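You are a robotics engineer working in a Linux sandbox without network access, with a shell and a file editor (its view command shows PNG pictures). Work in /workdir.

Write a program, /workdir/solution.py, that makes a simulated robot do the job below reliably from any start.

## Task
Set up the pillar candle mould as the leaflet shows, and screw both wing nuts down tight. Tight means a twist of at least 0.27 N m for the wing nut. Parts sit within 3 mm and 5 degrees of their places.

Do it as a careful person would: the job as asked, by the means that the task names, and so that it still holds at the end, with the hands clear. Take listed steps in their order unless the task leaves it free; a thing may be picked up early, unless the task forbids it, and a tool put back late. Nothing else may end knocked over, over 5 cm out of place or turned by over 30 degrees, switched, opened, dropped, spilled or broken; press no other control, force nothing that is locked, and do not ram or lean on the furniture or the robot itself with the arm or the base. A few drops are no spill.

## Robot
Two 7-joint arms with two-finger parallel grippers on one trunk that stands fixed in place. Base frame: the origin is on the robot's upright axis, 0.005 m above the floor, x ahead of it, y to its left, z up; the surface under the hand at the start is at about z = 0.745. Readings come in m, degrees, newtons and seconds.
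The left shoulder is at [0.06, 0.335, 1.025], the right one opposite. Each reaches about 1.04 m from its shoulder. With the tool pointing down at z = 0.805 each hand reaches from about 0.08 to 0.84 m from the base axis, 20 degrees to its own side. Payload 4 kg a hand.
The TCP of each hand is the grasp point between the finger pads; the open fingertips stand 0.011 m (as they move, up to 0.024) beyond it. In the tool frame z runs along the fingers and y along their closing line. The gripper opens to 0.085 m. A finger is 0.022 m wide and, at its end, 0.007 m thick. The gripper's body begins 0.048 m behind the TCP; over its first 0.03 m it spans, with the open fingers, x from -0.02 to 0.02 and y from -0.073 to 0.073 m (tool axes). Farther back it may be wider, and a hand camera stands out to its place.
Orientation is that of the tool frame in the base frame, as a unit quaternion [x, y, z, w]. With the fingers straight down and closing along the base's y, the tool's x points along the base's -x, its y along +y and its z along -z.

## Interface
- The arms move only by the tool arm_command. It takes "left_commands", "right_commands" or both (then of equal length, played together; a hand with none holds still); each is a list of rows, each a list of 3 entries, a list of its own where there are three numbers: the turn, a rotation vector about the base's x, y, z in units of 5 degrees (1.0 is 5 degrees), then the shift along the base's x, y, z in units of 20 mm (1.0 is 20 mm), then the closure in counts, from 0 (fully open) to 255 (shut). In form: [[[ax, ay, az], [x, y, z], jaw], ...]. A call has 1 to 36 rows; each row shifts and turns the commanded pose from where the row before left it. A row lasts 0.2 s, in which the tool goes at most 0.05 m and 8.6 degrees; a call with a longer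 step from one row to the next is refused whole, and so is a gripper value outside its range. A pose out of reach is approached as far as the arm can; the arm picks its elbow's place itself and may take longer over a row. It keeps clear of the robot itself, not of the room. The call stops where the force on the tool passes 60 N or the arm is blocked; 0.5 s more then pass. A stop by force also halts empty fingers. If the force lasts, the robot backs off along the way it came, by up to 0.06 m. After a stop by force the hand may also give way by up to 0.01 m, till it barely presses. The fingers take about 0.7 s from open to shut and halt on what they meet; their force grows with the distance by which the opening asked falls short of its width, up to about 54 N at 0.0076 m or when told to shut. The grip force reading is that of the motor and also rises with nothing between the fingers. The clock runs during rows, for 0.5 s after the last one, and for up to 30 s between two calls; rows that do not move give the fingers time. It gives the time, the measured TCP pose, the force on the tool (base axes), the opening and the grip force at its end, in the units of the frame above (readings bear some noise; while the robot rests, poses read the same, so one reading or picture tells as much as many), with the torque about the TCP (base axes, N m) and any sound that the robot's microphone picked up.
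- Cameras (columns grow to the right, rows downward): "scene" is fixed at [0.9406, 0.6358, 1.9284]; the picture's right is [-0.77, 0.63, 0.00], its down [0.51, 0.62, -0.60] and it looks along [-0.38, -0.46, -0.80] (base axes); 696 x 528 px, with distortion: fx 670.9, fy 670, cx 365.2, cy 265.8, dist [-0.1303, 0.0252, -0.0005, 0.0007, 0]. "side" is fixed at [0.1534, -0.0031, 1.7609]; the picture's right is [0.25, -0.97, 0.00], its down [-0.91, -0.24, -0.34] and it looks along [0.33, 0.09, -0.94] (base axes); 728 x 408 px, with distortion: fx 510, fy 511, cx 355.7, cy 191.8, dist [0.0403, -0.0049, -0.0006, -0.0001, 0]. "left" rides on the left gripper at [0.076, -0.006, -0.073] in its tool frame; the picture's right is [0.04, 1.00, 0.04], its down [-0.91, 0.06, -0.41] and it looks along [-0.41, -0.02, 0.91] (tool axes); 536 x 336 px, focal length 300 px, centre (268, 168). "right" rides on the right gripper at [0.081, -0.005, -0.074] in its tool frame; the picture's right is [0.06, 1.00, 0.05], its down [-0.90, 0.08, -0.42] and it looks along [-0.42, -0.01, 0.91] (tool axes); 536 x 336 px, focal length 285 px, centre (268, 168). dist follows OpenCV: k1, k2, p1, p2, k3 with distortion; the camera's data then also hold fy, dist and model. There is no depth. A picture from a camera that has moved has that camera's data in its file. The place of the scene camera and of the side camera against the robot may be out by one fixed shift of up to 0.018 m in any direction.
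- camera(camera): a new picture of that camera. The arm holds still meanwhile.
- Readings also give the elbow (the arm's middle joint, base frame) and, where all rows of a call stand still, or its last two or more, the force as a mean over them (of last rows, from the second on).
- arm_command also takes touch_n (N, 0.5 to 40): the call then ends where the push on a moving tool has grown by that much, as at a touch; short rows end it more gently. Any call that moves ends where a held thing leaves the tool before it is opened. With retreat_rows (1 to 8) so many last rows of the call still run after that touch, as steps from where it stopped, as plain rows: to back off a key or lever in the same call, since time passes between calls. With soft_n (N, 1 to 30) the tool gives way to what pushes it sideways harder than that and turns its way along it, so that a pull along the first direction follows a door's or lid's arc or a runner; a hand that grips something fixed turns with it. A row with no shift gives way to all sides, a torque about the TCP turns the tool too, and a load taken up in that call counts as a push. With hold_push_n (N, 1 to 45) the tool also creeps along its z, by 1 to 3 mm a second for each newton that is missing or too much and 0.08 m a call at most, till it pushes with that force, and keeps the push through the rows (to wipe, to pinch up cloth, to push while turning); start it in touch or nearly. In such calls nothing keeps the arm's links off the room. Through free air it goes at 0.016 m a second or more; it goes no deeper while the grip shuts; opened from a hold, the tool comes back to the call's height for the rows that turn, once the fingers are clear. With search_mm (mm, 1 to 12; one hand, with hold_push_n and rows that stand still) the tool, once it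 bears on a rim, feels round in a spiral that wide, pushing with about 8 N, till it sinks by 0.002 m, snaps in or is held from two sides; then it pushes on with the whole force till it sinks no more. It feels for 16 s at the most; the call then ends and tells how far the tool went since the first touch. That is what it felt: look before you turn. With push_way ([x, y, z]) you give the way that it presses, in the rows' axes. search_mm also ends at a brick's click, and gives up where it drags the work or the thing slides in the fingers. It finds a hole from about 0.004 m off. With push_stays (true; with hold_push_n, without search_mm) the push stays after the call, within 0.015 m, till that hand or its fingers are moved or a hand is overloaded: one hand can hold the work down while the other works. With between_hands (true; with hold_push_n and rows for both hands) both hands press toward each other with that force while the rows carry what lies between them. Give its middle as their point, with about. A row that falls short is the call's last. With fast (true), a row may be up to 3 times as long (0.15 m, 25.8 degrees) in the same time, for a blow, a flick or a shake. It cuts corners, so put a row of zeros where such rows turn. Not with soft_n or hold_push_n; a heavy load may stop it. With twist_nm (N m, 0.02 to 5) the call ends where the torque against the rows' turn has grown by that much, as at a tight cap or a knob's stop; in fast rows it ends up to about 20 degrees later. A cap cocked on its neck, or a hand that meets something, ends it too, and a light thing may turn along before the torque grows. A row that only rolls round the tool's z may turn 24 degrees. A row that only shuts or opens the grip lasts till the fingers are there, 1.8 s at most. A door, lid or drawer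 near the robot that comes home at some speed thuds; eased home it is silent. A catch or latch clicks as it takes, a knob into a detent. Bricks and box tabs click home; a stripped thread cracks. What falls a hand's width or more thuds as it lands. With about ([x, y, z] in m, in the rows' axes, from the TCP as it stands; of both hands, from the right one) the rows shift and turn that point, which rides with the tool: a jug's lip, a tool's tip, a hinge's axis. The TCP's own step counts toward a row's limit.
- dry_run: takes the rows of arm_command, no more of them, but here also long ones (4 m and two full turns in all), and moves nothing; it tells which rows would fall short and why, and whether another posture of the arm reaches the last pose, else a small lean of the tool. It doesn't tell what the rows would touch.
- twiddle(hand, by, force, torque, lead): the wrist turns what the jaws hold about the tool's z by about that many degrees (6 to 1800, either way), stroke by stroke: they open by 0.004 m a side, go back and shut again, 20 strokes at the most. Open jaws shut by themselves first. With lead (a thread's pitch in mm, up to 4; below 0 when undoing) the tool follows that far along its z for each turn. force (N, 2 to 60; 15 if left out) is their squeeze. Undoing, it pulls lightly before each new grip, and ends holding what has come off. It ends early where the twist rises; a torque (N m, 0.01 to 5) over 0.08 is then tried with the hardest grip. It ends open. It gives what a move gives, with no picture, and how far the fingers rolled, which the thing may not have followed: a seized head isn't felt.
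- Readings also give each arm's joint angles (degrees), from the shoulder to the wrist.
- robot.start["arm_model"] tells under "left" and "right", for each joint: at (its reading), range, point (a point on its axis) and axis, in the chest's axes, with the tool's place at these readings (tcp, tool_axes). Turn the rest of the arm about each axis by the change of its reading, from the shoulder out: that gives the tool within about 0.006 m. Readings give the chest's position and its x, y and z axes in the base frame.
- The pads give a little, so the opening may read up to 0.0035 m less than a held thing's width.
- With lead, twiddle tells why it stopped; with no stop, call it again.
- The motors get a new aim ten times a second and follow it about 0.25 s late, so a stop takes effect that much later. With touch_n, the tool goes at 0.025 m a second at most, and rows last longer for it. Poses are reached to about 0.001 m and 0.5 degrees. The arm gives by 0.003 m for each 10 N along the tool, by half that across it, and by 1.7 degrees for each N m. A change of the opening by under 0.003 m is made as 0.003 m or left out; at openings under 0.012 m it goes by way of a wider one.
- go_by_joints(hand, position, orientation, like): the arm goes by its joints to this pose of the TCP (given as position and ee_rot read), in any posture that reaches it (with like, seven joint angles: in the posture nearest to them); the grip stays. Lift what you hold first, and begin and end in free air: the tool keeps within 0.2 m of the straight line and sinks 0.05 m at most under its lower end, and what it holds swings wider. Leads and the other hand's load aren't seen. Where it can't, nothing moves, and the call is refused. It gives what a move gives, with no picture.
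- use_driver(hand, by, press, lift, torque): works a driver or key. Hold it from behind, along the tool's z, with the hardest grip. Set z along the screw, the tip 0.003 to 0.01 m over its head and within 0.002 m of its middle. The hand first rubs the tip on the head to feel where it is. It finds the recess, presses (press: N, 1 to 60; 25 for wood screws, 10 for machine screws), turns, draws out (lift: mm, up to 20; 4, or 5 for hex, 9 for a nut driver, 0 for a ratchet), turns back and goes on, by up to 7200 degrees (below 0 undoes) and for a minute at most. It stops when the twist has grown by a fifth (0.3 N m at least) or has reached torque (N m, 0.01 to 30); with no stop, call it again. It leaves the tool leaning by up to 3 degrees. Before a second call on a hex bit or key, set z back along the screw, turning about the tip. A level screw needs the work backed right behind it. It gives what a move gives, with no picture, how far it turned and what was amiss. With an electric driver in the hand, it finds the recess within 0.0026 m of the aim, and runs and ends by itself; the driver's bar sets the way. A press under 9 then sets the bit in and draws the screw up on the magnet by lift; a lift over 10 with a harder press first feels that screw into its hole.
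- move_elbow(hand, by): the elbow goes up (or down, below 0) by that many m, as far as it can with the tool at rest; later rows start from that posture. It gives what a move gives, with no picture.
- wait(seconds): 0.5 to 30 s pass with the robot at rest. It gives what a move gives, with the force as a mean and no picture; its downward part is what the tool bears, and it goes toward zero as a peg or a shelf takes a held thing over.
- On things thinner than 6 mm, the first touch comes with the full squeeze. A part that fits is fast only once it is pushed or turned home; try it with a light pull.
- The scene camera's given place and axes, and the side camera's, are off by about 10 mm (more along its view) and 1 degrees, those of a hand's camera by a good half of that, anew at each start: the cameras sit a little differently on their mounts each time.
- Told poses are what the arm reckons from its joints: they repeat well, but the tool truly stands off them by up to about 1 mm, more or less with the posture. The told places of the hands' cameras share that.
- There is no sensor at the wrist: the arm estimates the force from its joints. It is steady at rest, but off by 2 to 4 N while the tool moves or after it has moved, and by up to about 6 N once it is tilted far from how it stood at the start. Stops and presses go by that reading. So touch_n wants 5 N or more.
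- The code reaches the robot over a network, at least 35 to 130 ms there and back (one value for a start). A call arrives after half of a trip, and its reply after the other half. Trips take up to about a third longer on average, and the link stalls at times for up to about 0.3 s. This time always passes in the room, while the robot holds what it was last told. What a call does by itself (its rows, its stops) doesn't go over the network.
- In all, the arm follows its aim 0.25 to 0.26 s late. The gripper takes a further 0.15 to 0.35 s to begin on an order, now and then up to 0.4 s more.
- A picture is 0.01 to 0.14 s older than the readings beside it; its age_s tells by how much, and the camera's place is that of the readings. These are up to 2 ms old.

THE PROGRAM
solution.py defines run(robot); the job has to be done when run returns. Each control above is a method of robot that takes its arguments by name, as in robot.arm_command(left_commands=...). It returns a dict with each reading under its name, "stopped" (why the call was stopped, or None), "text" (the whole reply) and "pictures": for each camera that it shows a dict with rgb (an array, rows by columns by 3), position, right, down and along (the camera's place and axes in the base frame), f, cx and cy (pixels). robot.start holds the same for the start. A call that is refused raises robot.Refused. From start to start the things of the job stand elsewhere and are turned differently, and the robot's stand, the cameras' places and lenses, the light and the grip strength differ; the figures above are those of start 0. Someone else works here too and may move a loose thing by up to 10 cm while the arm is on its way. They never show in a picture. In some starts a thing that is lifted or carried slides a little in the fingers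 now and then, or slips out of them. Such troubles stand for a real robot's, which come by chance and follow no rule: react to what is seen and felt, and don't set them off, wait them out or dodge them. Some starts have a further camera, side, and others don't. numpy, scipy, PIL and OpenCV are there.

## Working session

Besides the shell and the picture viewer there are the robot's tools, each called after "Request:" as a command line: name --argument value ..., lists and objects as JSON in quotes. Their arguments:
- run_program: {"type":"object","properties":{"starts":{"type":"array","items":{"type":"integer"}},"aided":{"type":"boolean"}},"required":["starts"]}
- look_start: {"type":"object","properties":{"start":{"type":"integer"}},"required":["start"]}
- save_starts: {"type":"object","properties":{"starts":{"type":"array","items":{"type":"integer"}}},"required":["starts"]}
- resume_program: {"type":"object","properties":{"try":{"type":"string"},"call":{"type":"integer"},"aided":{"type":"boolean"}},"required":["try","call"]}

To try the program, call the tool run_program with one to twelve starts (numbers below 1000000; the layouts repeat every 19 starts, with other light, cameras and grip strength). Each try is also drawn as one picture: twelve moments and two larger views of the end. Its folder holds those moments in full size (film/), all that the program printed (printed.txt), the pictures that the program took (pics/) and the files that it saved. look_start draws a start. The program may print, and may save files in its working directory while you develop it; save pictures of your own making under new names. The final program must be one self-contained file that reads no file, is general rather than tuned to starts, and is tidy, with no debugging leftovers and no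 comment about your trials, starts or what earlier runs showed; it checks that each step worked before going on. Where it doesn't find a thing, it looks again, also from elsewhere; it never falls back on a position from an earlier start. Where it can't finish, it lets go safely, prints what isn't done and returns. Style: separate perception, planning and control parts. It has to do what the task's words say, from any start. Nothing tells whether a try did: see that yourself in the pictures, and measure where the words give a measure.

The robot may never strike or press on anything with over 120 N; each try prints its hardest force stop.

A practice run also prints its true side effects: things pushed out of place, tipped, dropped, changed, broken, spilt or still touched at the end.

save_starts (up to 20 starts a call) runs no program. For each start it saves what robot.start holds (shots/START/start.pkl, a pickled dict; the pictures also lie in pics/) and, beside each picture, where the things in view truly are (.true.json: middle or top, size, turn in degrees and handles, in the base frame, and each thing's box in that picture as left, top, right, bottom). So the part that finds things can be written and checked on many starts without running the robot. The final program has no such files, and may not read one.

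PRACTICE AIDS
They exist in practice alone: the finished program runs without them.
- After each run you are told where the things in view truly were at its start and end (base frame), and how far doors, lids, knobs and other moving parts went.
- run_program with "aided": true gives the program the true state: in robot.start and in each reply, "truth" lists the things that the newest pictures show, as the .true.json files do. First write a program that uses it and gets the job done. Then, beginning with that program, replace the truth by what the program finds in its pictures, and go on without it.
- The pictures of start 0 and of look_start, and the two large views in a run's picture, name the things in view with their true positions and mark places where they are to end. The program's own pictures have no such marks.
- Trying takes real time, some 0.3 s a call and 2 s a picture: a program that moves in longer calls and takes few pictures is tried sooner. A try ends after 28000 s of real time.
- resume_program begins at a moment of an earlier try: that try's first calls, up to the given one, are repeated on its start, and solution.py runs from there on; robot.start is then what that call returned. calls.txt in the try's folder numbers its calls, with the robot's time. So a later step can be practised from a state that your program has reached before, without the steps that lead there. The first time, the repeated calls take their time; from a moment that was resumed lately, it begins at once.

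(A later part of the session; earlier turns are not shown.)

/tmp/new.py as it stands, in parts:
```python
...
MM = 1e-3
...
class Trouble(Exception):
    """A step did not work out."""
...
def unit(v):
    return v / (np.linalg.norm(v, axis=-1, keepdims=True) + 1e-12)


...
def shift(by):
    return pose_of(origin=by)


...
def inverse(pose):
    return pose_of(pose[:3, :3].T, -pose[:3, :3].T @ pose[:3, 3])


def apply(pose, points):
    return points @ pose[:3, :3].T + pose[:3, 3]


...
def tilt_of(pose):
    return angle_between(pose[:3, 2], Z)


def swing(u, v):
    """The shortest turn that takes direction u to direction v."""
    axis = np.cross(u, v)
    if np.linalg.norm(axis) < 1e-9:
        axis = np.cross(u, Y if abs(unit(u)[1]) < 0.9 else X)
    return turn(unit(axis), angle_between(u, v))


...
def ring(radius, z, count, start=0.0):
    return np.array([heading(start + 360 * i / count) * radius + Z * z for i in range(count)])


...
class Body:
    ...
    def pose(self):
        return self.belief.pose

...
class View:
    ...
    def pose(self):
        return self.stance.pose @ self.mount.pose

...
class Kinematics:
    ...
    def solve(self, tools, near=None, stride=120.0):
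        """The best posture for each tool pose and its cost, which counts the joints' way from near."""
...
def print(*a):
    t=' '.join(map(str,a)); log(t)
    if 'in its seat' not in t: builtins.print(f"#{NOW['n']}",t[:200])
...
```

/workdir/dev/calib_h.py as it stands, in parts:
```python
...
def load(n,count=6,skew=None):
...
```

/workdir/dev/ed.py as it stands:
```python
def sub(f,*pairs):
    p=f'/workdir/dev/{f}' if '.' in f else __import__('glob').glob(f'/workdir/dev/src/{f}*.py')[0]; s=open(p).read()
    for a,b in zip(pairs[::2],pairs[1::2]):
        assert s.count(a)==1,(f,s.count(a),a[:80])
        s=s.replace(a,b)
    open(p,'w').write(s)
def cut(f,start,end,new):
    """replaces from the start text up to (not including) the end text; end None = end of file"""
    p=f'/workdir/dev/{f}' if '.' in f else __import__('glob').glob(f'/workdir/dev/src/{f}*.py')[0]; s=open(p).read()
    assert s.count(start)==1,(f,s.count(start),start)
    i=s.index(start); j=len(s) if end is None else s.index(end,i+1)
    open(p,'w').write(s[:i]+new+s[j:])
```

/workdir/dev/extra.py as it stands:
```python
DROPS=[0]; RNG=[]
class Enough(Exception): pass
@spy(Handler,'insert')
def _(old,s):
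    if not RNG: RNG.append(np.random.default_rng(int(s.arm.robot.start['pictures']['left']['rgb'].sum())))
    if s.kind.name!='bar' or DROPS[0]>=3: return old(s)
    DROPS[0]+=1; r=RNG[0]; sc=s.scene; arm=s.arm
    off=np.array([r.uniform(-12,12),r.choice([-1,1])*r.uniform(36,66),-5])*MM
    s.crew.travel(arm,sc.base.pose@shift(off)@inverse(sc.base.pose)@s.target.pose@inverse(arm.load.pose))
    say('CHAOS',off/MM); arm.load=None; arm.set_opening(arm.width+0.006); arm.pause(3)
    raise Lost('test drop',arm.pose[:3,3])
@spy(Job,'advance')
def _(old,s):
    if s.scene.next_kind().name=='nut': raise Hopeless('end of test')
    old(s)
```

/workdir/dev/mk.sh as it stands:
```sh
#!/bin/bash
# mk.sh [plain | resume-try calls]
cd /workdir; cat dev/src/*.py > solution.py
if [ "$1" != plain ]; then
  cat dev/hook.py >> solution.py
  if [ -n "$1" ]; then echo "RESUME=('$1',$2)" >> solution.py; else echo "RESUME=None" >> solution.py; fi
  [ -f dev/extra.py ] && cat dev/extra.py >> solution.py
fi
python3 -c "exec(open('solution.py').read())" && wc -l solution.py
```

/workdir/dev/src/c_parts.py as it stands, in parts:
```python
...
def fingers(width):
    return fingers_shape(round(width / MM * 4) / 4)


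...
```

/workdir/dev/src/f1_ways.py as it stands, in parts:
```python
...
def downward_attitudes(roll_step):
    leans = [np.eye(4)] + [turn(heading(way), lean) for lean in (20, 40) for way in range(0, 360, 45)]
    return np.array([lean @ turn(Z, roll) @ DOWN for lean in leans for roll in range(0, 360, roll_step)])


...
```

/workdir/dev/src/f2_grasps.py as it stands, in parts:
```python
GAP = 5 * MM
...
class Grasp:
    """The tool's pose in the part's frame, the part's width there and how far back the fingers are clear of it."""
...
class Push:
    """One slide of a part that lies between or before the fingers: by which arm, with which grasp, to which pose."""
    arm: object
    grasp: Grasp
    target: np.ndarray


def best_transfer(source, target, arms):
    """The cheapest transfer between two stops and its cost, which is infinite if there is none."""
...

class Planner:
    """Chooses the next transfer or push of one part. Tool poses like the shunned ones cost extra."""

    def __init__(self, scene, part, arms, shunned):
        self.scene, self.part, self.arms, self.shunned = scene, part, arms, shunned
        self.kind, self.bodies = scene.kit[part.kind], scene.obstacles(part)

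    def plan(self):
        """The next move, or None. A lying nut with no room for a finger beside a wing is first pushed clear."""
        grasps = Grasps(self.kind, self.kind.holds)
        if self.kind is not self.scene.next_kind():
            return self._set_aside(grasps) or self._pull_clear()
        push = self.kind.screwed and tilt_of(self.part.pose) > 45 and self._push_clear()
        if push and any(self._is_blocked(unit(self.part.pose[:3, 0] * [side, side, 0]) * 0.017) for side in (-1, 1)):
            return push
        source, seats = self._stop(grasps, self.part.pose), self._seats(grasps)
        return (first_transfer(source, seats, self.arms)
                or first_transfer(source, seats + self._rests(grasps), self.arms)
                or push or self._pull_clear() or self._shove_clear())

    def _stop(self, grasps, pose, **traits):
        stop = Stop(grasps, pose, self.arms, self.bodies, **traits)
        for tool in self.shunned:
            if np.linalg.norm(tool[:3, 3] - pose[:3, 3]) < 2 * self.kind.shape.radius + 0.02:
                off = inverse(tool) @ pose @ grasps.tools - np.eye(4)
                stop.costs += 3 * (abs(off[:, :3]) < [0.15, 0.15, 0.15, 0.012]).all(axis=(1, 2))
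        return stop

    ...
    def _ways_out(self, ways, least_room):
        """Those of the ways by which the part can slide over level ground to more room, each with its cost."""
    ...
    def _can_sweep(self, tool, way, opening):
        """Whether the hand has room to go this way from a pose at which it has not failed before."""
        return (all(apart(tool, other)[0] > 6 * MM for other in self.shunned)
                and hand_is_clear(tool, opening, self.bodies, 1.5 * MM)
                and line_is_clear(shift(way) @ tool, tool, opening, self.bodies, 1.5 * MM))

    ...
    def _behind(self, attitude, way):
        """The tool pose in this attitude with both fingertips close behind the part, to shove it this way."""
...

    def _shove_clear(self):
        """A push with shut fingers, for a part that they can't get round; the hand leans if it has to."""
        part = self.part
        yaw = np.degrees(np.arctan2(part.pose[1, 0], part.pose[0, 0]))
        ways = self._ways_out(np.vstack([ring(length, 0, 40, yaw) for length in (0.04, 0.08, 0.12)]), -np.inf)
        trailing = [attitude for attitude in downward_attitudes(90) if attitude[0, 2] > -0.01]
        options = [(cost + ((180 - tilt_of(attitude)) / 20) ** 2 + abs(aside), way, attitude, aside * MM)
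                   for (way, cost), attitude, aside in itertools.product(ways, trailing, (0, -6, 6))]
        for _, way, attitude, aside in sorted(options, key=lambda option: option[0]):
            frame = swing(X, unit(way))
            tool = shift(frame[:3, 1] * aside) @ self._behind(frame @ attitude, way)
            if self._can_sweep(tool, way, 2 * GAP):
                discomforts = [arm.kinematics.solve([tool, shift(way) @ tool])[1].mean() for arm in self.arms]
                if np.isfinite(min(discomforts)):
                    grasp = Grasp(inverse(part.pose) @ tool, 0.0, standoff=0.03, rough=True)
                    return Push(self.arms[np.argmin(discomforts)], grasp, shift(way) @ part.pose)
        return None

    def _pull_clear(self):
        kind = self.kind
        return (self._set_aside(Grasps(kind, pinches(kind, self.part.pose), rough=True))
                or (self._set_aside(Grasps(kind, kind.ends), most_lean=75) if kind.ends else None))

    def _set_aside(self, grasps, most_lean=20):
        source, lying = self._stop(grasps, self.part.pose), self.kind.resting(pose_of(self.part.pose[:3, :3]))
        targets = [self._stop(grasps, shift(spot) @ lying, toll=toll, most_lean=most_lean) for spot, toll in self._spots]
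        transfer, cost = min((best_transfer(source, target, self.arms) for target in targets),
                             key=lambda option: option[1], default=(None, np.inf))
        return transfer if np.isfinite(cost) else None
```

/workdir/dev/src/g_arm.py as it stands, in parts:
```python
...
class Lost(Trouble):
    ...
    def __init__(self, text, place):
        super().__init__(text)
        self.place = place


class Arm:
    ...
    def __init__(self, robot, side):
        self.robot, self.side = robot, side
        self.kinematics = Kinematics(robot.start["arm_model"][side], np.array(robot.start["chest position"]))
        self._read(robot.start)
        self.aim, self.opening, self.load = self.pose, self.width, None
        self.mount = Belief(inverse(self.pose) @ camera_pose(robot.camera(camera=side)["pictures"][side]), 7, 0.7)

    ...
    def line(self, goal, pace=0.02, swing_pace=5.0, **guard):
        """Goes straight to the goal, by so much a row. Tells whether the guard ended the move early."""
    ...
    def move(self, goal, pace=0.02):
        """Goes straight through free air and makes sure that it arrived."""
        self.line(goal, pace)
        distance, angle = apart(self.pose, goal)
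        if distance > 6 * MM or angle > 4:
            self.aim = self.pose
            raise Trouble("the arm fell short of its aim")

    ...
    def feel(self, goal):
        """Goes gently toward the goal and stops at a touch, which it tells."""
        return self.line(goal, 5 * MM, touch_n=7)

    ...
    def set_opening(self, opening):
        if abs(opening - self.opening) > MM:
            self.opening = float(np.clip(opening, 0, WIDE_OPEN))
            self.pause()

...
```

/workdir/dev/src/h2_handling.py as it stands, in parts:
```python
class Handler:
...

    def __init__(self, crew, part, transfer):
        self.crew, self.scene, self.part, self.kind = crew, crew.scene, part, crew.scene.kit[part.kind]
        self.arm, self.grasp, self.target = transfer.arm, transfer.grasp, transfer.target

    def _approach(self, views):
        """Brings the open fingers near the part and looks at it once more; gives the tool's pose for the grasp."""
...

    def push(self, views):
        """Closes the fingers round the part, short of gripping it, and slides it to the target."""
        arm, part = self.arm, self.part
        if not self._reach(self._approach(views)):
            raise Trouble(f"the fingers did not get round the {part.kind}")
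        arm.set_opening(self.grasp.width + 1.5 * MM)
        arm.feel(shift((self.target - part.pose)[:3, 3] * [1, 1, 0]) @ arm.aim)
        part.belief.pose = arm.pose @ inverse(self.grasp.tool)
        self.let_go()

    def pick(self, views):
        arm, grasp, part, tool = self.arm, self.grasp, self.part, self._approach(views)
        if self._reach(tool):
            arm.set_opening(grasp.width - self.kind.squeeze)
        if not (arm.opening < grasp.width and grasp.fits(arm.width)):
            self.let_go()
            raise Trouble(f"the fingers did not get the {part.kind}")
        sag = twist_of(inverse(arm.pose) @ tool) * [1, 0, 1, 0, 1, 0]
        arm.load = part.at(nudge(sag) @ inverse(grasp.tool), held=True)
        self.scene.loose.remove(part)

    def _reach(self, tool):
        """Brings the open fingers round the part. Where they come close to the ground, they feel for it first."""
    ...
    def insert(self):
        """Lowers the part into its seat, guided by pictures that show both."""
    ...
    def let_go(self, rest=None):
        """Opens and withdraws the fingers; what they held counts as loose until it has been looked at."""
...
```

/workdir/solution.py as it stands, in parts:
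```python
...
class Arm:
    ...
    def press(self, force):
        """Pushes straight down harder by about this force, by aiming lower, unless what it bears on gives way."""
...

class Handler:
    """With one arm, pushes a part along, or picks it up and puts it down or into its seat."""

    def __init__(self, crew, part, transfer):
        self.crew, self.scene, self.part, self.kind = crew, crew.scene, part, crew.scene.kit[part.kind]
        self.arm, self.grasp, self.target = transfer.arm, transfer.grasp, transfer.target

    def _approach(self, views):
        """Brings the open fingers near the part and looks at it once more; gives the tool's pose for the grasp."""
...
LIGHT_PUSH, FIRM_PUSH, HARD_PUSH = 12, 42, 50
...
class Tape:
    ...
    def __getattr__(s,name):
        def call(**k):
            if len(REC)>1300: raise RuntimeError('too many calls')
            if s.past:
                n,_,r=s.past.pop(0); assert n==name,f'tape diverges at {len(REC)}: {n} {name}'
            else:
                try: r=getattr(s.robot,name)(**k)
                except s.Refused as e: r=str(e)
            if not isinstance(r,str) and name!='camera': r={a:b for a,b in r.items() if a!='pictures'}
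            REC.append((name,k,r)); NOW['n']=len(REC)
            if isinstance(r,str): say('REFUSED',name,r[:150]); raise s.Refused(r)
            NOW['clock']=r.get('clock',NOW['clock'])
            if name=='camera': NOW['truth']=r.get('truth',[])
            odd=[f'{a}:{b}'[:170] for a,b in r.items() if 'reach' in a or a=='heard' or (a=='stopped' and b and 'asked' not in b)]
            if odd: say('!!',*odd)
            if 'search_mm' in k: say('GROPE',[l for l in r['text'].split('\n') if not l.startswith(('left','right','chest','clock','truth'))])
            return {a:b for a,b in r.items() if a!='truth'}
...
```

```bash
cd /workdir && cat dev/ed.py && sed -n 135,150p dev/src/h2_handling.py && sed -n 80,140p dev/hook.py | cut -c1-260
```

```text
def sub(f,*pairs):
    p=f'/workdir/dev/{f}' if '.' in f else __import__('glob').glob(f'/workdir/dev/src/{f}*.py')[0]; s=open(p).read()
    for a,b in zip(pairs[::2],pairs[1::2]):
        assert s.count(a)==1,(f,s.count(a),a[:80])
        s=s.replace(a,b)
    open(p,'w').write(s)
def cut(f,start,end,new):
    """replaces from the start text up to (not including) the end text; end None = end of file"""
    p=f'/workdir/dev/{f}' if '.' in f else __import__('glob').glob(f'/workdir/dev/src/{f}*.py')[0]; s=open(p).read()
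    assert s.count(start)==1,(f,s.count(start),start)
    i=s.index(start); j=len(s) if end is None else s.index(end,i+1)
    open(p,'w').write(s[:i]+new+s[j:])
        """Opens and withdraws the fingers; what they held counts as loose until it has been looked at."""
        arm = self.arm
        if arm.load:
            self.scene.loose.insert(0, self.part.at(arm.pose @ arm.load.pose if rest is None else rest))
            arm.load = None
        arm.ease()
        arm.set_opening(self.grasp.opening)
        arm.line(arm.aim @ shift(-Z * self.grasp.standoff), 0.012)
        self.crew.rise(arm, CLEAR)
        arm.set_opening(WIDE_OPEN)


STROKE_END, ROLL_LIMIT = 90, 160
TIGHT, TWIST_NOISE = 0.27, 0.11
LIGHT_PUSH, FIRM_PUSH, HARD_PUSH = 12, 42, 50

    old(s,pose)
@spy(Scene,'check_seat')
def _(old,s,part,views):
    k=s.kit[part.kind]; b=max((refit(views,k.body(part.pose,4,3),s.things(part),FROM_AFAR[i:]) for i in range(3)),key=lambda b:agreement(views,b,s.things(part))); off=min((apply(inverse(s.base.pose@q),b.middle)-k.shape.middle for q in k.seats),key=np.linalg.no
    a=agreement(views,b,s.things(part)); overlay(views,[b,s.base],s.things(part),f'seat {a:.2f}'); rest=[f'{m.kind} {agreement(views,m,s.things()):.2f}' for m in s.mounted.values()]
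    r=old(s,part,views); say('seat',r,part.kind,f'{a:.2f}',off/MM,err(b),NOW['mould'],*rest); return r
@spy(Planner,'plan')
def _(old,s):
    t0=time.process_time(); T=old(s)
    if isinstance(T,Push): say('plan push',T.arm.side,(T.target-s.part.pose)[:3,3]/MM,f'w{T.grasp.width/MM:.1f} off {apply(inverse(T.grasp.tool),s.part.shape.heart)[0]/MM:.0f} {time.process_time()-t0:.0f}s')
    elif T: say('plan',T.arm.side,'rough'*T.grasp.rough,f"w{T.grasp.width/MM:.1f} lean {180-tilt_of(s.part.pose@T.grasp.tool):.0f}>{180-tilt_of(T.target.pose@T.grasp.tool):.0f} seat {T.target.seat} to",T.target.pose[:3,3]/MM,f"t{tilt_of(T.target.pose):.0f} {ti
    return T
@spy(Handler,'pick')
def _(old,s,views):
    try: old(s,views)
    finally: say('pick',f'w{s.arm.width/MM:.1f}',twist_of(inverse(s.part.pose@s.grasp.tool)@s.arm.pose)[:3]/MM)
@spy(Arm,'feel')
def _(old,s,goal):
    r=old(s,goal)
    if s.load and (r or sys._getframe(2).f_code.co_name!='follow'): say('feel',r,((s.pose-goal)@s.load.pose)[:3,3]/MM,'f',s.force)
    elif r and sys._getframe(2).f_code.co_name!='_reach': say('touch',sys._getframe(2).f_code.co_name,(s.pose-goal)[:3,3]/MM)
    return r
OUT='ov'; plain_run=run
def run(robot):
    os.makedirs(OUT,exist_ok=True); past,start=(),None
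    if RESUME: d=pickle.load(open(f'/workdir/runs/{RESUME[0]}/tape.pkl','rb')); past,start=d['rec'][:RESUME[1]],d['start']
    tape=Tape(robot,past,start)
    try: plain_run(tape)
    except Exception as e: log(traceback.format_exc()); print('CRASH',repr(e))
    finally:
        say('cpu',time.process_time())
        if OUT=='ov': pickle.dump(dict(start=tape.start,rec=REC),open('tape.pkl','wb'))
```

```bash
cd /workdir && cat > /tmp/e.py <<'E'
import sys; sys.path.insert(0,'/workdir/dev')
from ed import *
sub('f2','''    """One slide of a part that lies between or before the fingers: by which arm, with which grasp, to which pose."""
    arm: object
    grasp: Grasp
    target: np.ndarray
''','''    """One slide of a part between, before or under the fingers: by which arm, with which grasp, to which pose."""
    arm: object
    grasp: Grasp
    target: np.ndarray
    from_above: bool = False
''','or push or self._pull_clear() or self._shove_clear())','or push or self._pull_clear() or self._slide_clear())',
'''        targets = [self._stop(grasps, shift(spot) @ lying, toll=toll, most_lean=most_lean) for spot, toll in self._spots]
        transfer, cost = min((best_transfer(source, target, self.arms) for target in targets),
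''','''        rests = [self._stop(grasps, shift(spot) @ lying, toll=toll, most_lean=most_lean) for spot, toll in self._spots]
        transfer, cost = min((best_transfer(source, rest, self.arms) for rest in rests),
''')
cut('f2','    def _shove_clear(self):','    def _pull_clear','''    def _shoves(self, ways):
        """For the ways out, best first, the tool poses from which the fingers push the part before them."""
        trailing = [attitude for attitude in downward_attitudes(90) if attitude[0, 2] > -0.01]
        options = [(cost + lean_cost(attitude) + abs(aside), way, attitude, aside * MM)
                   for (way, cost), attitude, aside in itertools.product(ways, trailing, (0, -6, 6))]
        for _, way, attitude, aside in sorted(options, key=lambda option: option[0]):
            frame = swing(X, unit(way))
            yield way, shift(frame[:3, 1] * aside) @ self._behind(frame @ attitude, way)

    def _drags(self, ways):
        """For the ways out, best first, the tool poses from which the fingers come down on the part's top."""
        skin, hand = apply(self.part.pose, self.part.shape.skin), fingers(2 * GAP).skin
        top = skin[skin[:, 2] > skin[:, 2].max() - MM].mean(axis=0)
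        options = [(cost + lean_cost(attitude), way, attitude)
                   for (way, cost), attitude in itertools.product(ways, downward_attitudes(45))]
        for _, way, attitude in sorted(options, key=lambda option: option[0]):
            tips = apply(attitude, hand)
            yield way, shift(top + Z * MM - tips[tips[:, 2] < tips[:, 2].min() + MM].mean(axis=0)) @ attitude

    def _slide_clear(self):
        """A push with shut fingers, for a part that they can't get round."""
        part = self.part
        yaw = np.degrees(np.arctan2(part.pose[1, 0], part.pose[0, 0]))
        ways = list(self._ways_out(np.vstack([ring(length, 0, 40, yaw) for length in (0.04, 0.08, 0.12)]), -np.inf))
        for from_above, options in ((False, self._shoves(ways)), (True, self._drags(ways))):
            for way, tool in options:
                if self._can_sweep(tool, way, 2 * GAP):
                    discomforts = [arm.kinematics.solve([tool, shift(way) @ tool])[1].mean() for arm in self.arms]
                    if np.isfinite(min(discomforts)):
                        grasp = Grasp(inverse(part.pose) @ tool, 0.0, standoff=0.03, rough=True)
                        return Push(self.arms[np.argmin(discomforts)], grasp, shift(way) @ part.pose, from_above)
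        return None

''')
sub('f2','class Planner:','''def lean_cost(attitude):
    return ((180 - tilt_of(attitude)) / 20) ** 2


class Planner:''')
cut('h2','    def push(self, views):','    def pick(','''    def push(self, views):
        """Closes the fingers round the part, behind it or on its top, and slides it to the target."""
        arm, part = self.arm, self.part
        tool, way = self._approach(views), shift((self.target - part.pose)[:3, 3] * [1, 1, 0])
        if self.move.from_above:
            arm.set_opening(1.5 * MM)
            if not arm.feel(shift(-Z * 10 * MM) @ tool):
                raise Trouble(f"the fingers did not meet the {part.kind}")
            arm.line(way @ arm.aim, 5 * MM, touch_n=15)
        else:
            if not self._reach(tool):
                raise Trouble(f"the fingers did not get round the {part.kind}")
            arm.set_opening(self.grasp.width + 1.5 * MM)
            arm.feel(way @ arm.aim)
        part.belief.pose = arm.pose @ inverse(self.grasp.tool)
        self.let_go()

''')
sub('h2','''    def __init__(self, crew, part, transfer):''','''    def __init__(self, crew, part, move):''',
'self.arm, self.grasp, self.target = transfer.arm, transfer.grasp, transfer.target','self.move, self.arm, self.grasp, self.target = move, move.arm, move.grasp, move.target')
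E
python3 /tmp/e.py && python3 dev/stuck.py 060_start190 060_start194; grep -n -B3 "no way" runs/060_start190/ov/log.txt | head -4 | cut -c1-150;  grep -n -B3 "no way" runs/060_start194/ov/log.txt | head -4 | cut -c1-150
```

```text
060_start190 rel [-10.3  56.8  -0.1] [ 1. -0. -0.] [0. 0. 1.] room -63.168798147184916 ground 0.0 low 0.45831308574695306
Push 5s
[ 1.6  3.4 40.1] 0.0 40.000000000136566 [35.6 18.2 -0. ]
060_start194 rel [ 5.1 63.3  0. ] [1. 0. 0.] [-0.  0.  1.] room -65.92089099145562 ground 0.0 low 0.7922689814248152
Push 9s
[-0.6 -1.  38.3] 0.0 20.000000000314856 [ 0. 40.  0.]
62-#274 441s stock ['bar [494.5 -92.9] t0']
63-#280 449s seat False bar 0.78 [-10.3 57.1 -106.9] err [0.6 0.5 0.5] t5/180 mould True 0.82 [0.1 0.1 0.] -0.1 err [-0.1 0.6 -0.1] pin 0.00 half 0.49
64-#280 449s relocate bar 0.80 2 moved [0.3 0.5 1.8] err [0.8 0.6 0.7] t0/180
65:Setback: there is no way to move the bar.
75-#323 461s stock ['bar [437.6 42.6] t0']
76-#329 469s seat False bar 0.86 [5.1 62.7 -114.6] err [0.3 -0.7 0.1] t1/0 mould True 0.77 [0.3 -0.3 0.8] -0.1 err [0.4 0. 0.5] pin 0.00 half 0.36 hal
77-#329 469s relocate bar 0.87 2 moved [0.3 0.2 2.] err [-0. -0.2 0.2] t0/0
78:Setback: there is no way to move the bar.
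```

```bash
cd /workdir && dev/mk.sh 060_start190 280 && sed -n '279,282p' runs/060_start190/calls.txt | cut -c1-120
```

```text
2678 solution.py
279 449.3 s arm_command
280 449.4 s camera
281 455.7 s arm_command
282 457.6 s go_by_joints
```

Request:
resume_program --try "060_start190" --call 280 --aided true

```text
start 190: the program ran to its end; ended at 654 s after 115 calls; force stops 0; side effects: none; picture: runs/061_start190/film.png
truly, at the start (base frame, m): mould base middle [0.547, -0.068, 0.808], turned 105.0 degrees; wick pin middle [0.474, 0.194, 0.813], turned -152.0 degrees; mould half middle [0.492, 0.377, 0.804], turned 47.0 degrees; mould half middle [0.557, 0.354, 0.804], turned -4.0 degrees; clamp band middle [0.49, -0.258, 0.767], turned 121.0 degrees; top bar middle [0.698, -0.285, 0.77], turned 48.0 degrees; wing nut middle [0.535, -0.189, 0.762], turned -172.0 degrees; wing nut middle [0.627, -0.182, 0.762], turned 124.0 degrees; mould clamp board middle [0.612, -0.299, 0.755], turned -88.0 degrees; mould half board middle [0.59, 0.278, 0.751], turned -94.0 degrees
truly, at the end (base frame, m): mould base middle [0.547, -0.068, 0.808], turned 105.0 degrees; wick pin middle [0.546, -0.068, 0.809], turned -156.0 degrees; mould half middle [0.551, -0.081, 0.804], turned -75.0 degrees; mould half middle [0.543, -0.055, 0.804], turned 106.0 degrees; clamp band middle [0.547, -0.068, 0.81], turned -74.0 degrees; top bar middle [0.547, -0.068, 0.857], turned 106.0 degrees; wing nut middle [0.535, -0.189, 0.762], turned -172.0 degrees; wing nut middle [0.627, -0.182, 0.762], turned 124.0 degrees
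#230 Setback: test drop.
#264 Setback: test drop.
#346 Setback: test drop.
#393 Giving up: end of test.
#395 Not done: placing a nut, placing a nut, tightening a nut, tightening a nut.
```

```bash
cd /workdir && awk '/^#280/{f=1} f' runs/061_start190/ov/log.txt | cut -c1-170 | head -30; dev/mk.sh 060_start194 329
```

```text
#280 449s seat False bar 0.78 [-10.3 57.1 -106.9] err [0.6 0.5 0.5] t5/180 mould True 0.82 [0.1 0.1 0.] -0.1 err [-0.1 0.6 -0.1] pin 0.00 half 0.49 half 0.54 band 0.50
#280 449s relocate bar 0.80 2 moved [0.3 0.5 1.8] err [0.8 0.6 0.7] t0/180
#280 449s plan push left [-26.9 29.6 0.] w0.0 off -13 5s
#288 495s confirm True 0.75 [-0.5 -0.4 -0.1] err [0.3 0.2 0.6] t0/180
#291 500s touch push [-1.4 -0.3 4.8]
#302 516s relocate bar 0.83 2 moved [0.4 0.8 4.7] at [465.7 -62.9 749.5] t0
#302 516s plan left w19.0 lean 15>15 seat None to [682. -4. 745.4] t0 4s
#307 529s confirm True 0.66 [-0.3 -0.2 -0.3] at [465.4 -63.1 749.2] t0
#312 535s pick w19.2 [-0.3 0. 2.1]
#315 540s load bar 0.65 [-0.2 0.1 -0.8] [0.1 -1. 0.] err [-0. -0.3 -0.3] t1/180
#318 550s feel True [0.8 -0.2 7.1] f [1.4 0.1 1.8]
#328 563s relocate bar 0.79 2 moved [0.3 0.8 -0.6] at [682.3 -3.2 749.6] t0
#328 563s plan left w19.0 lean 0>0 seat 0 to [546.9 -67.4 852.6] t0 0s
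#334 574s confirm True 0.70 [-0.1 -0.2 -0.] at [682.2 -3.3 749.5] t0
#339 580s pick w19.2 [-0.1 -0.3 2.4]
#342 583s load bar 0.71 [0.2 -0. 0.2] [-0. -0. 0.] err [0.4 -0.7 -1.] t0/180
#344 587s CHAOS [-11.3 -51.3 -5.]
Setback: test drop.
#356 600s stock ['bar [657.9 -47.] t0']
#363 609s relocate bar 0.80 2 moved [-0.9 -0.8 0.3] err [0. 0.2 -0.1] t0/180
#363 609s plan left w19.0 lean 0>0 seat 0 to [547.1 -68.1 852.3] t0 1s
#369 620s confirm True 0.72 [-0. -0.1 -0.3] err [-0. 0.1 -0.4] t0/180
#374 625s pick w19.2 [0.1 -0.1 2.4]
#377 629s load bar 0.71 [-0.1 -0. 0.5] [0. -0.1 -0.] err [0.3 -0.6 -1.6] t0/180
#381 634s load bar 0.68 [-0.1 -0. -0.4] [-0. -0.2 -0.1] err [0.2 -0. -0.1] t0/180
#381 634s mould True 0.75 [0.2 0.3 -0.7] 0.0 err [-0.3 0.1 -1.1]
#383 637s feel True [0.4 -0.4 4.9] f [1.4 1.8 0.9]
#393 649s seat True bar 0.69 [0. -0.2 -1.] err [0.4 0.2 -1.1] t0/180 mould True 0.80 [-0.1 -0.4 0.5] -0.1 err [0.1 0.1 -0.6] pin 0.47 half 0.67 half 0.59 band 0.81
A bar is in its seat.
Giving up: end of test.
2678 solution.py
```

Request:
resume_program --try "060_start194" --call 329 --aided true

```text
start 194: the program ran to its end; ended at 1521 s after 320 calls; force stops 0; side effects: none; picture: runs/062_start194/film.png
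truly, at the start (base frame, m): mould base middle [0.464, -0.015, 0.824], turned -151.0 degrees; wick pin middle [0.542, 0.374, 0.829], turned -9.0 degrees; mould half middle [0.417, 0.239, 0.819], turned 13.0 degrees; mould half middle [0.432, 0.408, 0.819], turned 145.0 degrees; clamp band middle [0.441, -0.267, 0.78], turned 76.0 degrees; top bar middle [0.559, -0.299, 0.78], turned -157.0 degrees; wing nut middle [0.362, -0.29, 0.775], turned 82.0 degrees; wing nut middle [0.617, -0.345, 0.764], turned 22.0 degrees; mould clamp board middle [0.48, -0.267, 0.767], turned -105.0 degrees; mould half board middle [0.519, 0.282, 0.763], turned -94.0 degrees; mould leaflet middle [0.787, -0.017, 0.89], turned -96.0 degrees
truly, at the end (base frame, m): mould base middle [0.464, -0.015, 0.824], turned -151.0 degrees; wick pin middle [0.464, -0.014, 0.826], turned 24.0 degrees; mould half middle [0.476, -0.008, 0.821], turned 29.0 degrees; mould half middle [0.452, -0.022, 0.821], turned -151.0 degrees; clamp band middle [0.464, -0.015, 0.827], turned 29.0 degrees; top bar middle [0.439, 0.043, 0.763], turned -149.0 degrees; wing nut middle [0.362, -0.29, 0.775], turned 82.0 degrees; wing nut middle [0.617, -0.345, 0.764], turned 22.0 degrees; mould clamp board middle [0.48, -0.267, 0.767], turned -105.0 degrees
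#67 Setback: the part left the fingers.
#251 Setback: test drop.
#282 Setback: test drop.
#312 Setback: test drop.
#389 Setback: there is no way to move the bar.
#405 Setback: there is no way to move the bar.
#418 Setback: there is no way to move the bar.
#431 Setback: there is no way to move the bar.
#451 Setback: there is no way to move the bar.
#471 Setback: there is no way to move the bar.
#504 Setback: there is no way to move the bar.
#529 Setback: there is no way to move the bar.
#542 Setback: there is no way to move the bar.
#555 Setback: there is no way to move the bar.
#568 Setback: there is no way to move the bar.
#581 Setback: there is no way to move the bar.
#594 Setback: there is no way to move the bar.
#607 Setback: there is no way to move the bar.
#620 Setback: there is no way to move the bar.
#633 Setback: there is no way to move the bar.
#646 Setback: there is no way to move the bar.
#646 Giving up: too many tries have failed.
#649 Not done: placing a bar, placing a nut, placing a nut, tightening a nut, tightening a nut.
```

```bash
cd /workdir; awk '/^#329/{f=1} f' runs/062_start194/ov/log.txt | cut -c1-150 | head -34
```

```text
#329 469s seat False bar 0.86 [5.1 62.7 -114.6] err [0.3 -0.7 0.1] t1/0 mould True 0.77 [0.3 -0.3 0.8] -0.1 err [0.4 0. 0.5] pin 0.00 half 0.36 half 0
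#329 469s relocate bar 0.87 2 moved [0.3 0.2 2.] err [-0. -0.2 0.2] t0/0
#329 469s plan push right [-20.5 34.4 0.] w0.0 off 12 9s
#333 510s confirm True 0.87 [-0.1 -0.6 -0.3] err [-0.1 -0.9 -0.1] t0/0
#336 514s touch push [0.8 2.1 7.9]
#348 533s relocate bar 0.92 2 moved [20.5 -37.2 1.4] err [-0.9 -0.9 -0.8] t0/0
#348 533s plan push left [-14.9 37.1 0.] w0.0 off -15 9s
#354 558s confirm True 0.84 [-0.1 0.8 -0.] err [-1. -0.1 -0.8] t0/0
#357 563s touch push [0.5 4.5 8.5]
#368 577s relocate bar 0.89 2 moved [14.7 -40.5 1.8] err [0.1 0.1 -0.3] t0/0
#368 577s plan push right [-20.6 34.3 0.] w0.0 off 12 8s
#375 602s confirm True 0.81 [-0.7 -0.8 0.1] err [-0.6 -0.7 -0.2] t0/0
#378 607s touch push [-1.5 1. 6.4]
#389 621s relocate bar 0.86 2 moved [21.9 -35.5 3.8] err [-1. -0.4 -0.4] t0/0
Setback: there is no way to move the bar.
#396 638s stock ['bar [437.5 43.5] t0']
#405 657s seat False bar 0.82 [5.8 63.7 -114.9] err [-1.1 0.3 -1.1] t0/0 mould True 0.72 [0.5 -0.9 -1.2] 0.1 err [0. -0.1 -0.4] pin 0.48 half 0.35 hal
#405 657s relocate bar 0.86 2 moved [0.4 -0.2 -1.7] err [-1.1 0.3 -1.1] t0/0
Setback: there is no way to move the bar.
#412 675s stock ['bar [438.1 43.5] t0']
#418 683s seat False bar 0.88 [5.8 63.2 -114.8] err [-0.3 0.2 0.1] t0/0 mould True 0.79 [0.2 -0.1 1.] -0.2 err [0.3 0.1 0.7] pin 0.00 half 0.37 half 0
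#418 683s relocate bar 0.91 2 moved [0.7 -0.3 1.8] err [-0.3 0.2 0.1] t0/0
Setback: there is no way to move the bar.
#425 700s stock ['bar [437.9 43.6] t0']
#431 725s seat False bar 0.86 [5.9 63.3 -115.1] err [-0.5 0.3 -0.2] t1/0 mould True 0.81 [-0. -0.2 1.4] -0.2 err [0. 0.1 0.7] pin 0.00 half 0.30 half 
#431 725s relocate bar 0.88 2 moved [0.6 -0.4 1.9] err [-0.5 0.3 -0.2] t0/0
Setback: there is no way to move the bar.
#438 744s stock []
#444 775s stock ['bar [438.5 43.5] t0']
#451 809s seat False bar 0.87 [5.5 63.5 -115.8] err [-0.8 0.4 -1.3] t1/0 mould True 0.77 [0.4 -0. 0.7] -0.2 err [0.3 0.3 0.4] pin 0.13 half 0.53 half 
#451 809s relocate bar 0.89 2 moved [-0.3 -0.1 -1.2] err [-0.8 0.4 -1.3] t0/0
Setback: there is no way to move the bar.
#458 828s stock []
#464 859s stock ['bar [451.3 37.9] t36']
```

```bash
cd /workdir && python3 - <<'E'
import pickle,numpy as np
np.set_printoptions(precision=1,suppress=True,linewidth=200)
for run,a,b in (('061_start190',288,296),('062_start194',334,344)):
    rec=pickle.load(open(f'runs/{run}/tape.pkl','rb'))['rec']
    for i in range(a,b):
        n,k,r=rec[i]
        h='left' if ('left_commands' in k or k.get('hand')=='left' or k.get('camera')=='left') else 'right'
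        print(i+1,n,{x:y for x,y in k.items() if 'commands' not in x and x not in('position','like','orientation')},np.array(r[h+'_position'])*1000,np.array(r[h+'_ft_force']),round(r[h+'_width']*1000,1),(r['stopped'] or '')[:60])
E
```

```text
289 arm_command {'touch_n': 7} [471.4 -92.4 808.6] [ 3.5 -0.1  0.7] 10.0 
290 arm_command {} [471.3 -92.4 808.6] [3.4 0.  1. ] 2.0 
291 arm_command {'touch_n': 7} [489.2 -92.5 780.7] [1.5 0.6 1.3] 2.0 stopped in row 8 (left hand): the force on the tool changed 
292 arm_command {'touch_n': 15} [461.6 -63.1 780.2] [ 2.4 -1.6  4.1] 2.0 
293 arm_command {} [461.8 -62.8 780.7] [2.2 0.8 1.5] 10.0 
294 arm_command {} [442.5 -61.7 802.8] [3.5 0.2 0.8] 10.0 
295 arm_command {} [442.3 -61.8 935.1] [2.  0.4 1.9] 10.0 
296 arm_command {} [442.3 -62.  934.7] [2.1 0.4 1.7] 85.2 
335 arm_command {} [438.7  51.  824.4] [ 0.5 -0.1 -0.8] 2.0 
336 arm_command {'touch_n': 7} [438.7  43.1 794. ] [0.5 1.2 0.7] 2.0 stopped in row 8 (right hand): the force on the tool changed
337 arm_command {'touch_n': 15} [417.8  78.2 794. ] [ 0.4  0.  -0.1] 2.0 
338 arm_command {} [417.8  78.1 793.8] [ 0.6 -0.2  0. ] 9.7 
339 arm_command {} [417.3  88.4 822.6] [ 0.7 -0.1 -1. ] 9.9 
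340 arm_command {} [417.5  88.  947.2] [ 1.2 -0.6 -1.2] 9.9 
341 arm_command {} [417.7  87.7 947.4] [ 0.9 -0.5  0. ] 85.3 
342 go_by_joints {'hand': 'right'} [400.5 116.8 878.2] [-1.8  0.1 -0.6] 85.3 
343 arm_command {} [400.4 116.7 878. ] [-2.   0.3 -0.6] 85.3 Traceback (most recent call last):
  File "<stdin>", line 8, in <module>
KeyError: 'right_position'
```

```bash
cd /workdir && cat > /tmp/e.py <<'E'
import sys; sys.path.insert(0,'/workdir/dev')
from ed import *
sub('h2','''            arm.line(way @ arm.aim, 5 * MM, touch_n=15)
''','''            arm.press(LIGHT_PUSH)
            arm.line(way @ arm.aim, 5 * MM, touch_n=2 * LIGHT_PUSH)
''','''LIGHT_PUSH, FIRM_PUSH, HARD_PUSH = 12, 42, 50
''','','class Handler:','''LIGHT_PUSH, FIRM_PUSH, HARD_PUSH = 12, 42, 50


class Handler:''')
E
python3 /tmp/e.py && tail -5 dev/src/h1_crew.py | cat -A | cut -c1-60 && dev/mk.sh 060_start194 329 && sed -i 's/if len(REC)>1300/if len(REC)>420/' solution.py
```

```text
        left.kinematics.elbow_room = np.clip(scene.table.lef
        scene.measure([view for arm in (right, left) for vie
        return scene$
$
$
2681 solution.py
```

Request:
resume_program --try "060_start194" --call 329 --aided true

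```text
start 194: the program ran to its end; ended at 584 s after 54 calls; force stops 0; side effects: none; picture: runs/063_start194/film.png
truly, at the start (base frame, m): mould base middle [0.464, -0.015, 0.824], turned -151.0 degrees; wick pin middle [0.542, 0.374, 0.829], turned -9.0 degrees; mould half middle [0.417, 0.239, 0.819], turned 13.0 degrees; mould half middle [0.432, 0.408, 0.819], turned 145.0 degrees; clamp band middle [0.441, -0.267, 0.78], turned 76.0 degrees; top bar middle [0.559, -0.299, 0.78], turned -157.0 degrees; wing nut middle [0.362, -0.29, 0.775], turned 82.0 degrees; wing nut middle [0.617, -0.345, 0.764], turned 22.0 degrees; mould clamp board middle [0.48, -0.267, 0.767], turned -105.0 degrees; mould half board middle [0.519, 0.282, 0.763], turned -94.0 degrees; mould leaflet middle [0.787, -0.017, 0.89], turned -96.0 degrees
truly, at the end (base frame, m): mould base middle [0.464, -0.015, 0.824], turned -151.0 degrees; wick pin middle [0.464, -0.014, 0.826], turned 24.0 degrees; mould half middle [0.476, -0.008, 0.821], turned 29.0 degrees; mould half middle [0.452, -0.022, 0.821], turned -151.0 degrees; clamp band middle [0.464, -0.015, 0.827], turned 29.0 degrees; top bar middle [0.463, -0.015, 0.877], turned -151.0 degrees; wing nut middle [0.362, -0.29, 0.775], turned 82.0 degrees; wing nut middle [0.617, -0.345, 0.764], turned 22.0 degrees; mould clamp board middle [0.48, -0.267, 0.767], turned -105.0 degrees
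#67 Setback: the part left the fingers.
#251 Setback: test drop.
#282 Setback: test drop.
#312 Setback: test drop.
#380 Giving up: end of test.
#383 Not done: placing a nut, placing a nut, tightening a nut, tightening a nut.
```

```bash
cd /workdir && mv dev/extra.py dev/extra_bardrop.py && dev/mk.sh plain && awk 'length>120' solution.py; python3 -m pyflakes solution.py 2>&1 | head; cp solution.py dev/final_v7.py
```

```text
2554 solution.py
python3.13: No module named pyflakes
```

Request:
run_program --starts '[188,195,196]'

```text
start 188: the program ran to its end; ended at 967 s after 621 calls; force stops 0; side effects: none; picture: runs/064_start188/film.png
truly, at the start (base frame, m): mould base middle [0.627, -0.06, 0.82], turned 40.0 degrees; wick pin middle [0.749, 0.293, 0.824], turned -15.0 degrees; mould half middle [0.679, 0.141, 0.815], turned -69.0 degrees; mould half middle [0.584, 0.319, 0.815], turned -23.0 degrees; clamp band middle [0.464, -0.402, 0.776], turned 173.0 degrees; top bar middle [0.64, -0.357, 0.778], turned -103.0 degrees; wing nut middle [0.42, -0.309, 0.765], turned 70.0 degrees; wing nut middle [0.674, -0.398, 0.772], turned -128.0 degrees; mould clamp board middle [0.565, -0.34, 0.764], turned -103.0 degrees; mould half board middle [0.618, 0.22, 0.759], turned -103.0 degrees
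truly, at the end (base frame, m): mould base middle [0.627, -0.06, 0.82], turned 40.0 degrees; wick pin middle [0.627, -0.059, 0.821], turned -51.0 degrees; mould half middle [0.616, -0.069, 0.816], turned -140.0 degrees; mould half middle [0.638, -0.05, 0.816], turned 40.0 degrees; clamp band middle [0.627, -0.059, 0.822], turned -140.0 degrees; top bar middle [0.627, -0.06, 0.872], turned -140.0 degrees; wing nut middle [0.579, -0.1, 0.888], turned 78.0 degrees; wing nut middle [0.674, -0.019, 0.888], turned -99.0 degrees
A pin is in its seat.
A half is in its seat.
A half is in its seat.
A band is in its seat.
A bar is in its seat.
A wing nut is tight.
A wing nut is tight.
The mould is set up and both wing nuts are tight.

start 195: the program ran to its end; ended at 1147 s after 741 calls; force stops 0; side effects: none; picture: runs/064_start195/film.png
truly, at the start (base frame, m): mould base middle [0.64, 0.13, 0.805], turned 149.0 degrees; wick pin middle [0.462, 0.272, 0.81], turned 93.0 degrees; mould half middle [0.57, 0.487, 0.802], turned -93.0 degrees; mould half middle [0.503, 0.374, 0.802], turned -168.0 degrees; clamp band middle [0.466, -0.118, 0.765], turned -22.0 degrees; top bar middle [0.68, -0.136, 0.768], turned -94.0 degrees; wing nut middle [0.637, -0.256, 0.761], turned -5.0 degrees; wing nut middle [0.576, -0.118, 0.761], turned -130.0 degrees; mould clamp board middle [0.601, -0.13, 0.753], turned -94.0 degrees; mould half board middle [0.54, 0.401, 0.749], turned -80.0 degrees
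truly, at the end (base frame, m): mould base middle [0.641, 0.132, 0.805], turned 149.0 degrees; wick pin middle [0.641, 0.133, 0.807], turned 74.0 degrees; mould half middle [0.652, 0.125, 0.802], turned -32.0 degrees; mould half middle [0.63, 0.139, 0.802], turned 148.0 degrees; clamp band middle [0.641, 0.132, 0.808], turned -32.0 degrees; top bar middle [0.641, 0.132, 0.854], turned -32.0 degrees; wing nut middle [0.691, 0.102, 0.869], turned -20.0 degrees; wing nut middle [0.591, 0.163, 0.869], turned -12.0 degrees
A pin is in its seat.
A half is in its seat.
A half is in its seat.
A band is in its seat.
A bar is in its seat.
A wing nut is tight.
A wing nut is tight.
The mould is set up and both wing nuts are tight.

start 196: the program ran to its end; ended at 1060 s after 668 calls; force stops 0; side effects: none; picture: runs/064_start196/film.png
truly, at the start (base frame, m): mould base middle [0.492, 0.053, 0.814], turned 114.0 degrees; wick pin middle [0.383, 0.384, 0.818], turned -74.0 degrees; mould half middle [0.4, 0.226, 0.81], turned 104.0 degrees; mould half middle [0.516, 0.202, 0.81], turned -116.0 degrees; clamp band middle [0.476, -0.378, 0.773], turned -90.0 degrees; top bar middle [0.611, -0.253, 0.775], turned -73.0 degrees; wing nut middle [0.575, -0.382, 0.768], turned 103.0 degrees; wing nut middle [0.512, -0.148, 0.767], turned 152.0 degrees; mould clamp board middle [0.544, -0.275, 0.761], turned -80.0 degrees; mould half board middle [0.494, 0.329, 0.758], turned -79.0 degrees; mould leaflet middle [0.793, 0.038, 0.885], turned -84.0 degrees
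truly, at the end (base frame, m): mould base middle [0.493, 0.054, 0.814], turned 112.0 degrees; wick pin middle [0.493, 0.055, 0.815], turned -112.0 degrees; mould half middle [0.489, 0.067, 0.81], turned 112.0 degrees; mould half middle [0.499, 0.042, 0.81], turned -68.0 degrees; clamp band middle [0.494, 0.054, 0.816], turned -68.0 degrees; top bar middle [0.494, 0.054, 0.862], turned -68.0 degrees; wing nut middle [0.472, 0.108, 0.877], turned -158.0 degrees; wing nut middle [0.515, 0.001, 0.877], turned -167.0 degrees
A pin is in its seat.
Setback: the half is sliding out of the fingers.
A half is in its seat.
A half is in its seat.
A band is in its seat.
A bar is in its seat.
A wing nut is tight.
A wing nut is tight.
The mould is set up and both wing nuts are tight.
```

```bash
cd /workdir && cmp solution.py dev/final_v7.py && echo same; ls runs | sed 's/.*start//' | sort -n | uniq | tail -3; ls shots 2>/dev/null | sort -n | tail -3
```

```text
same
196
197
198
36
37
45
```

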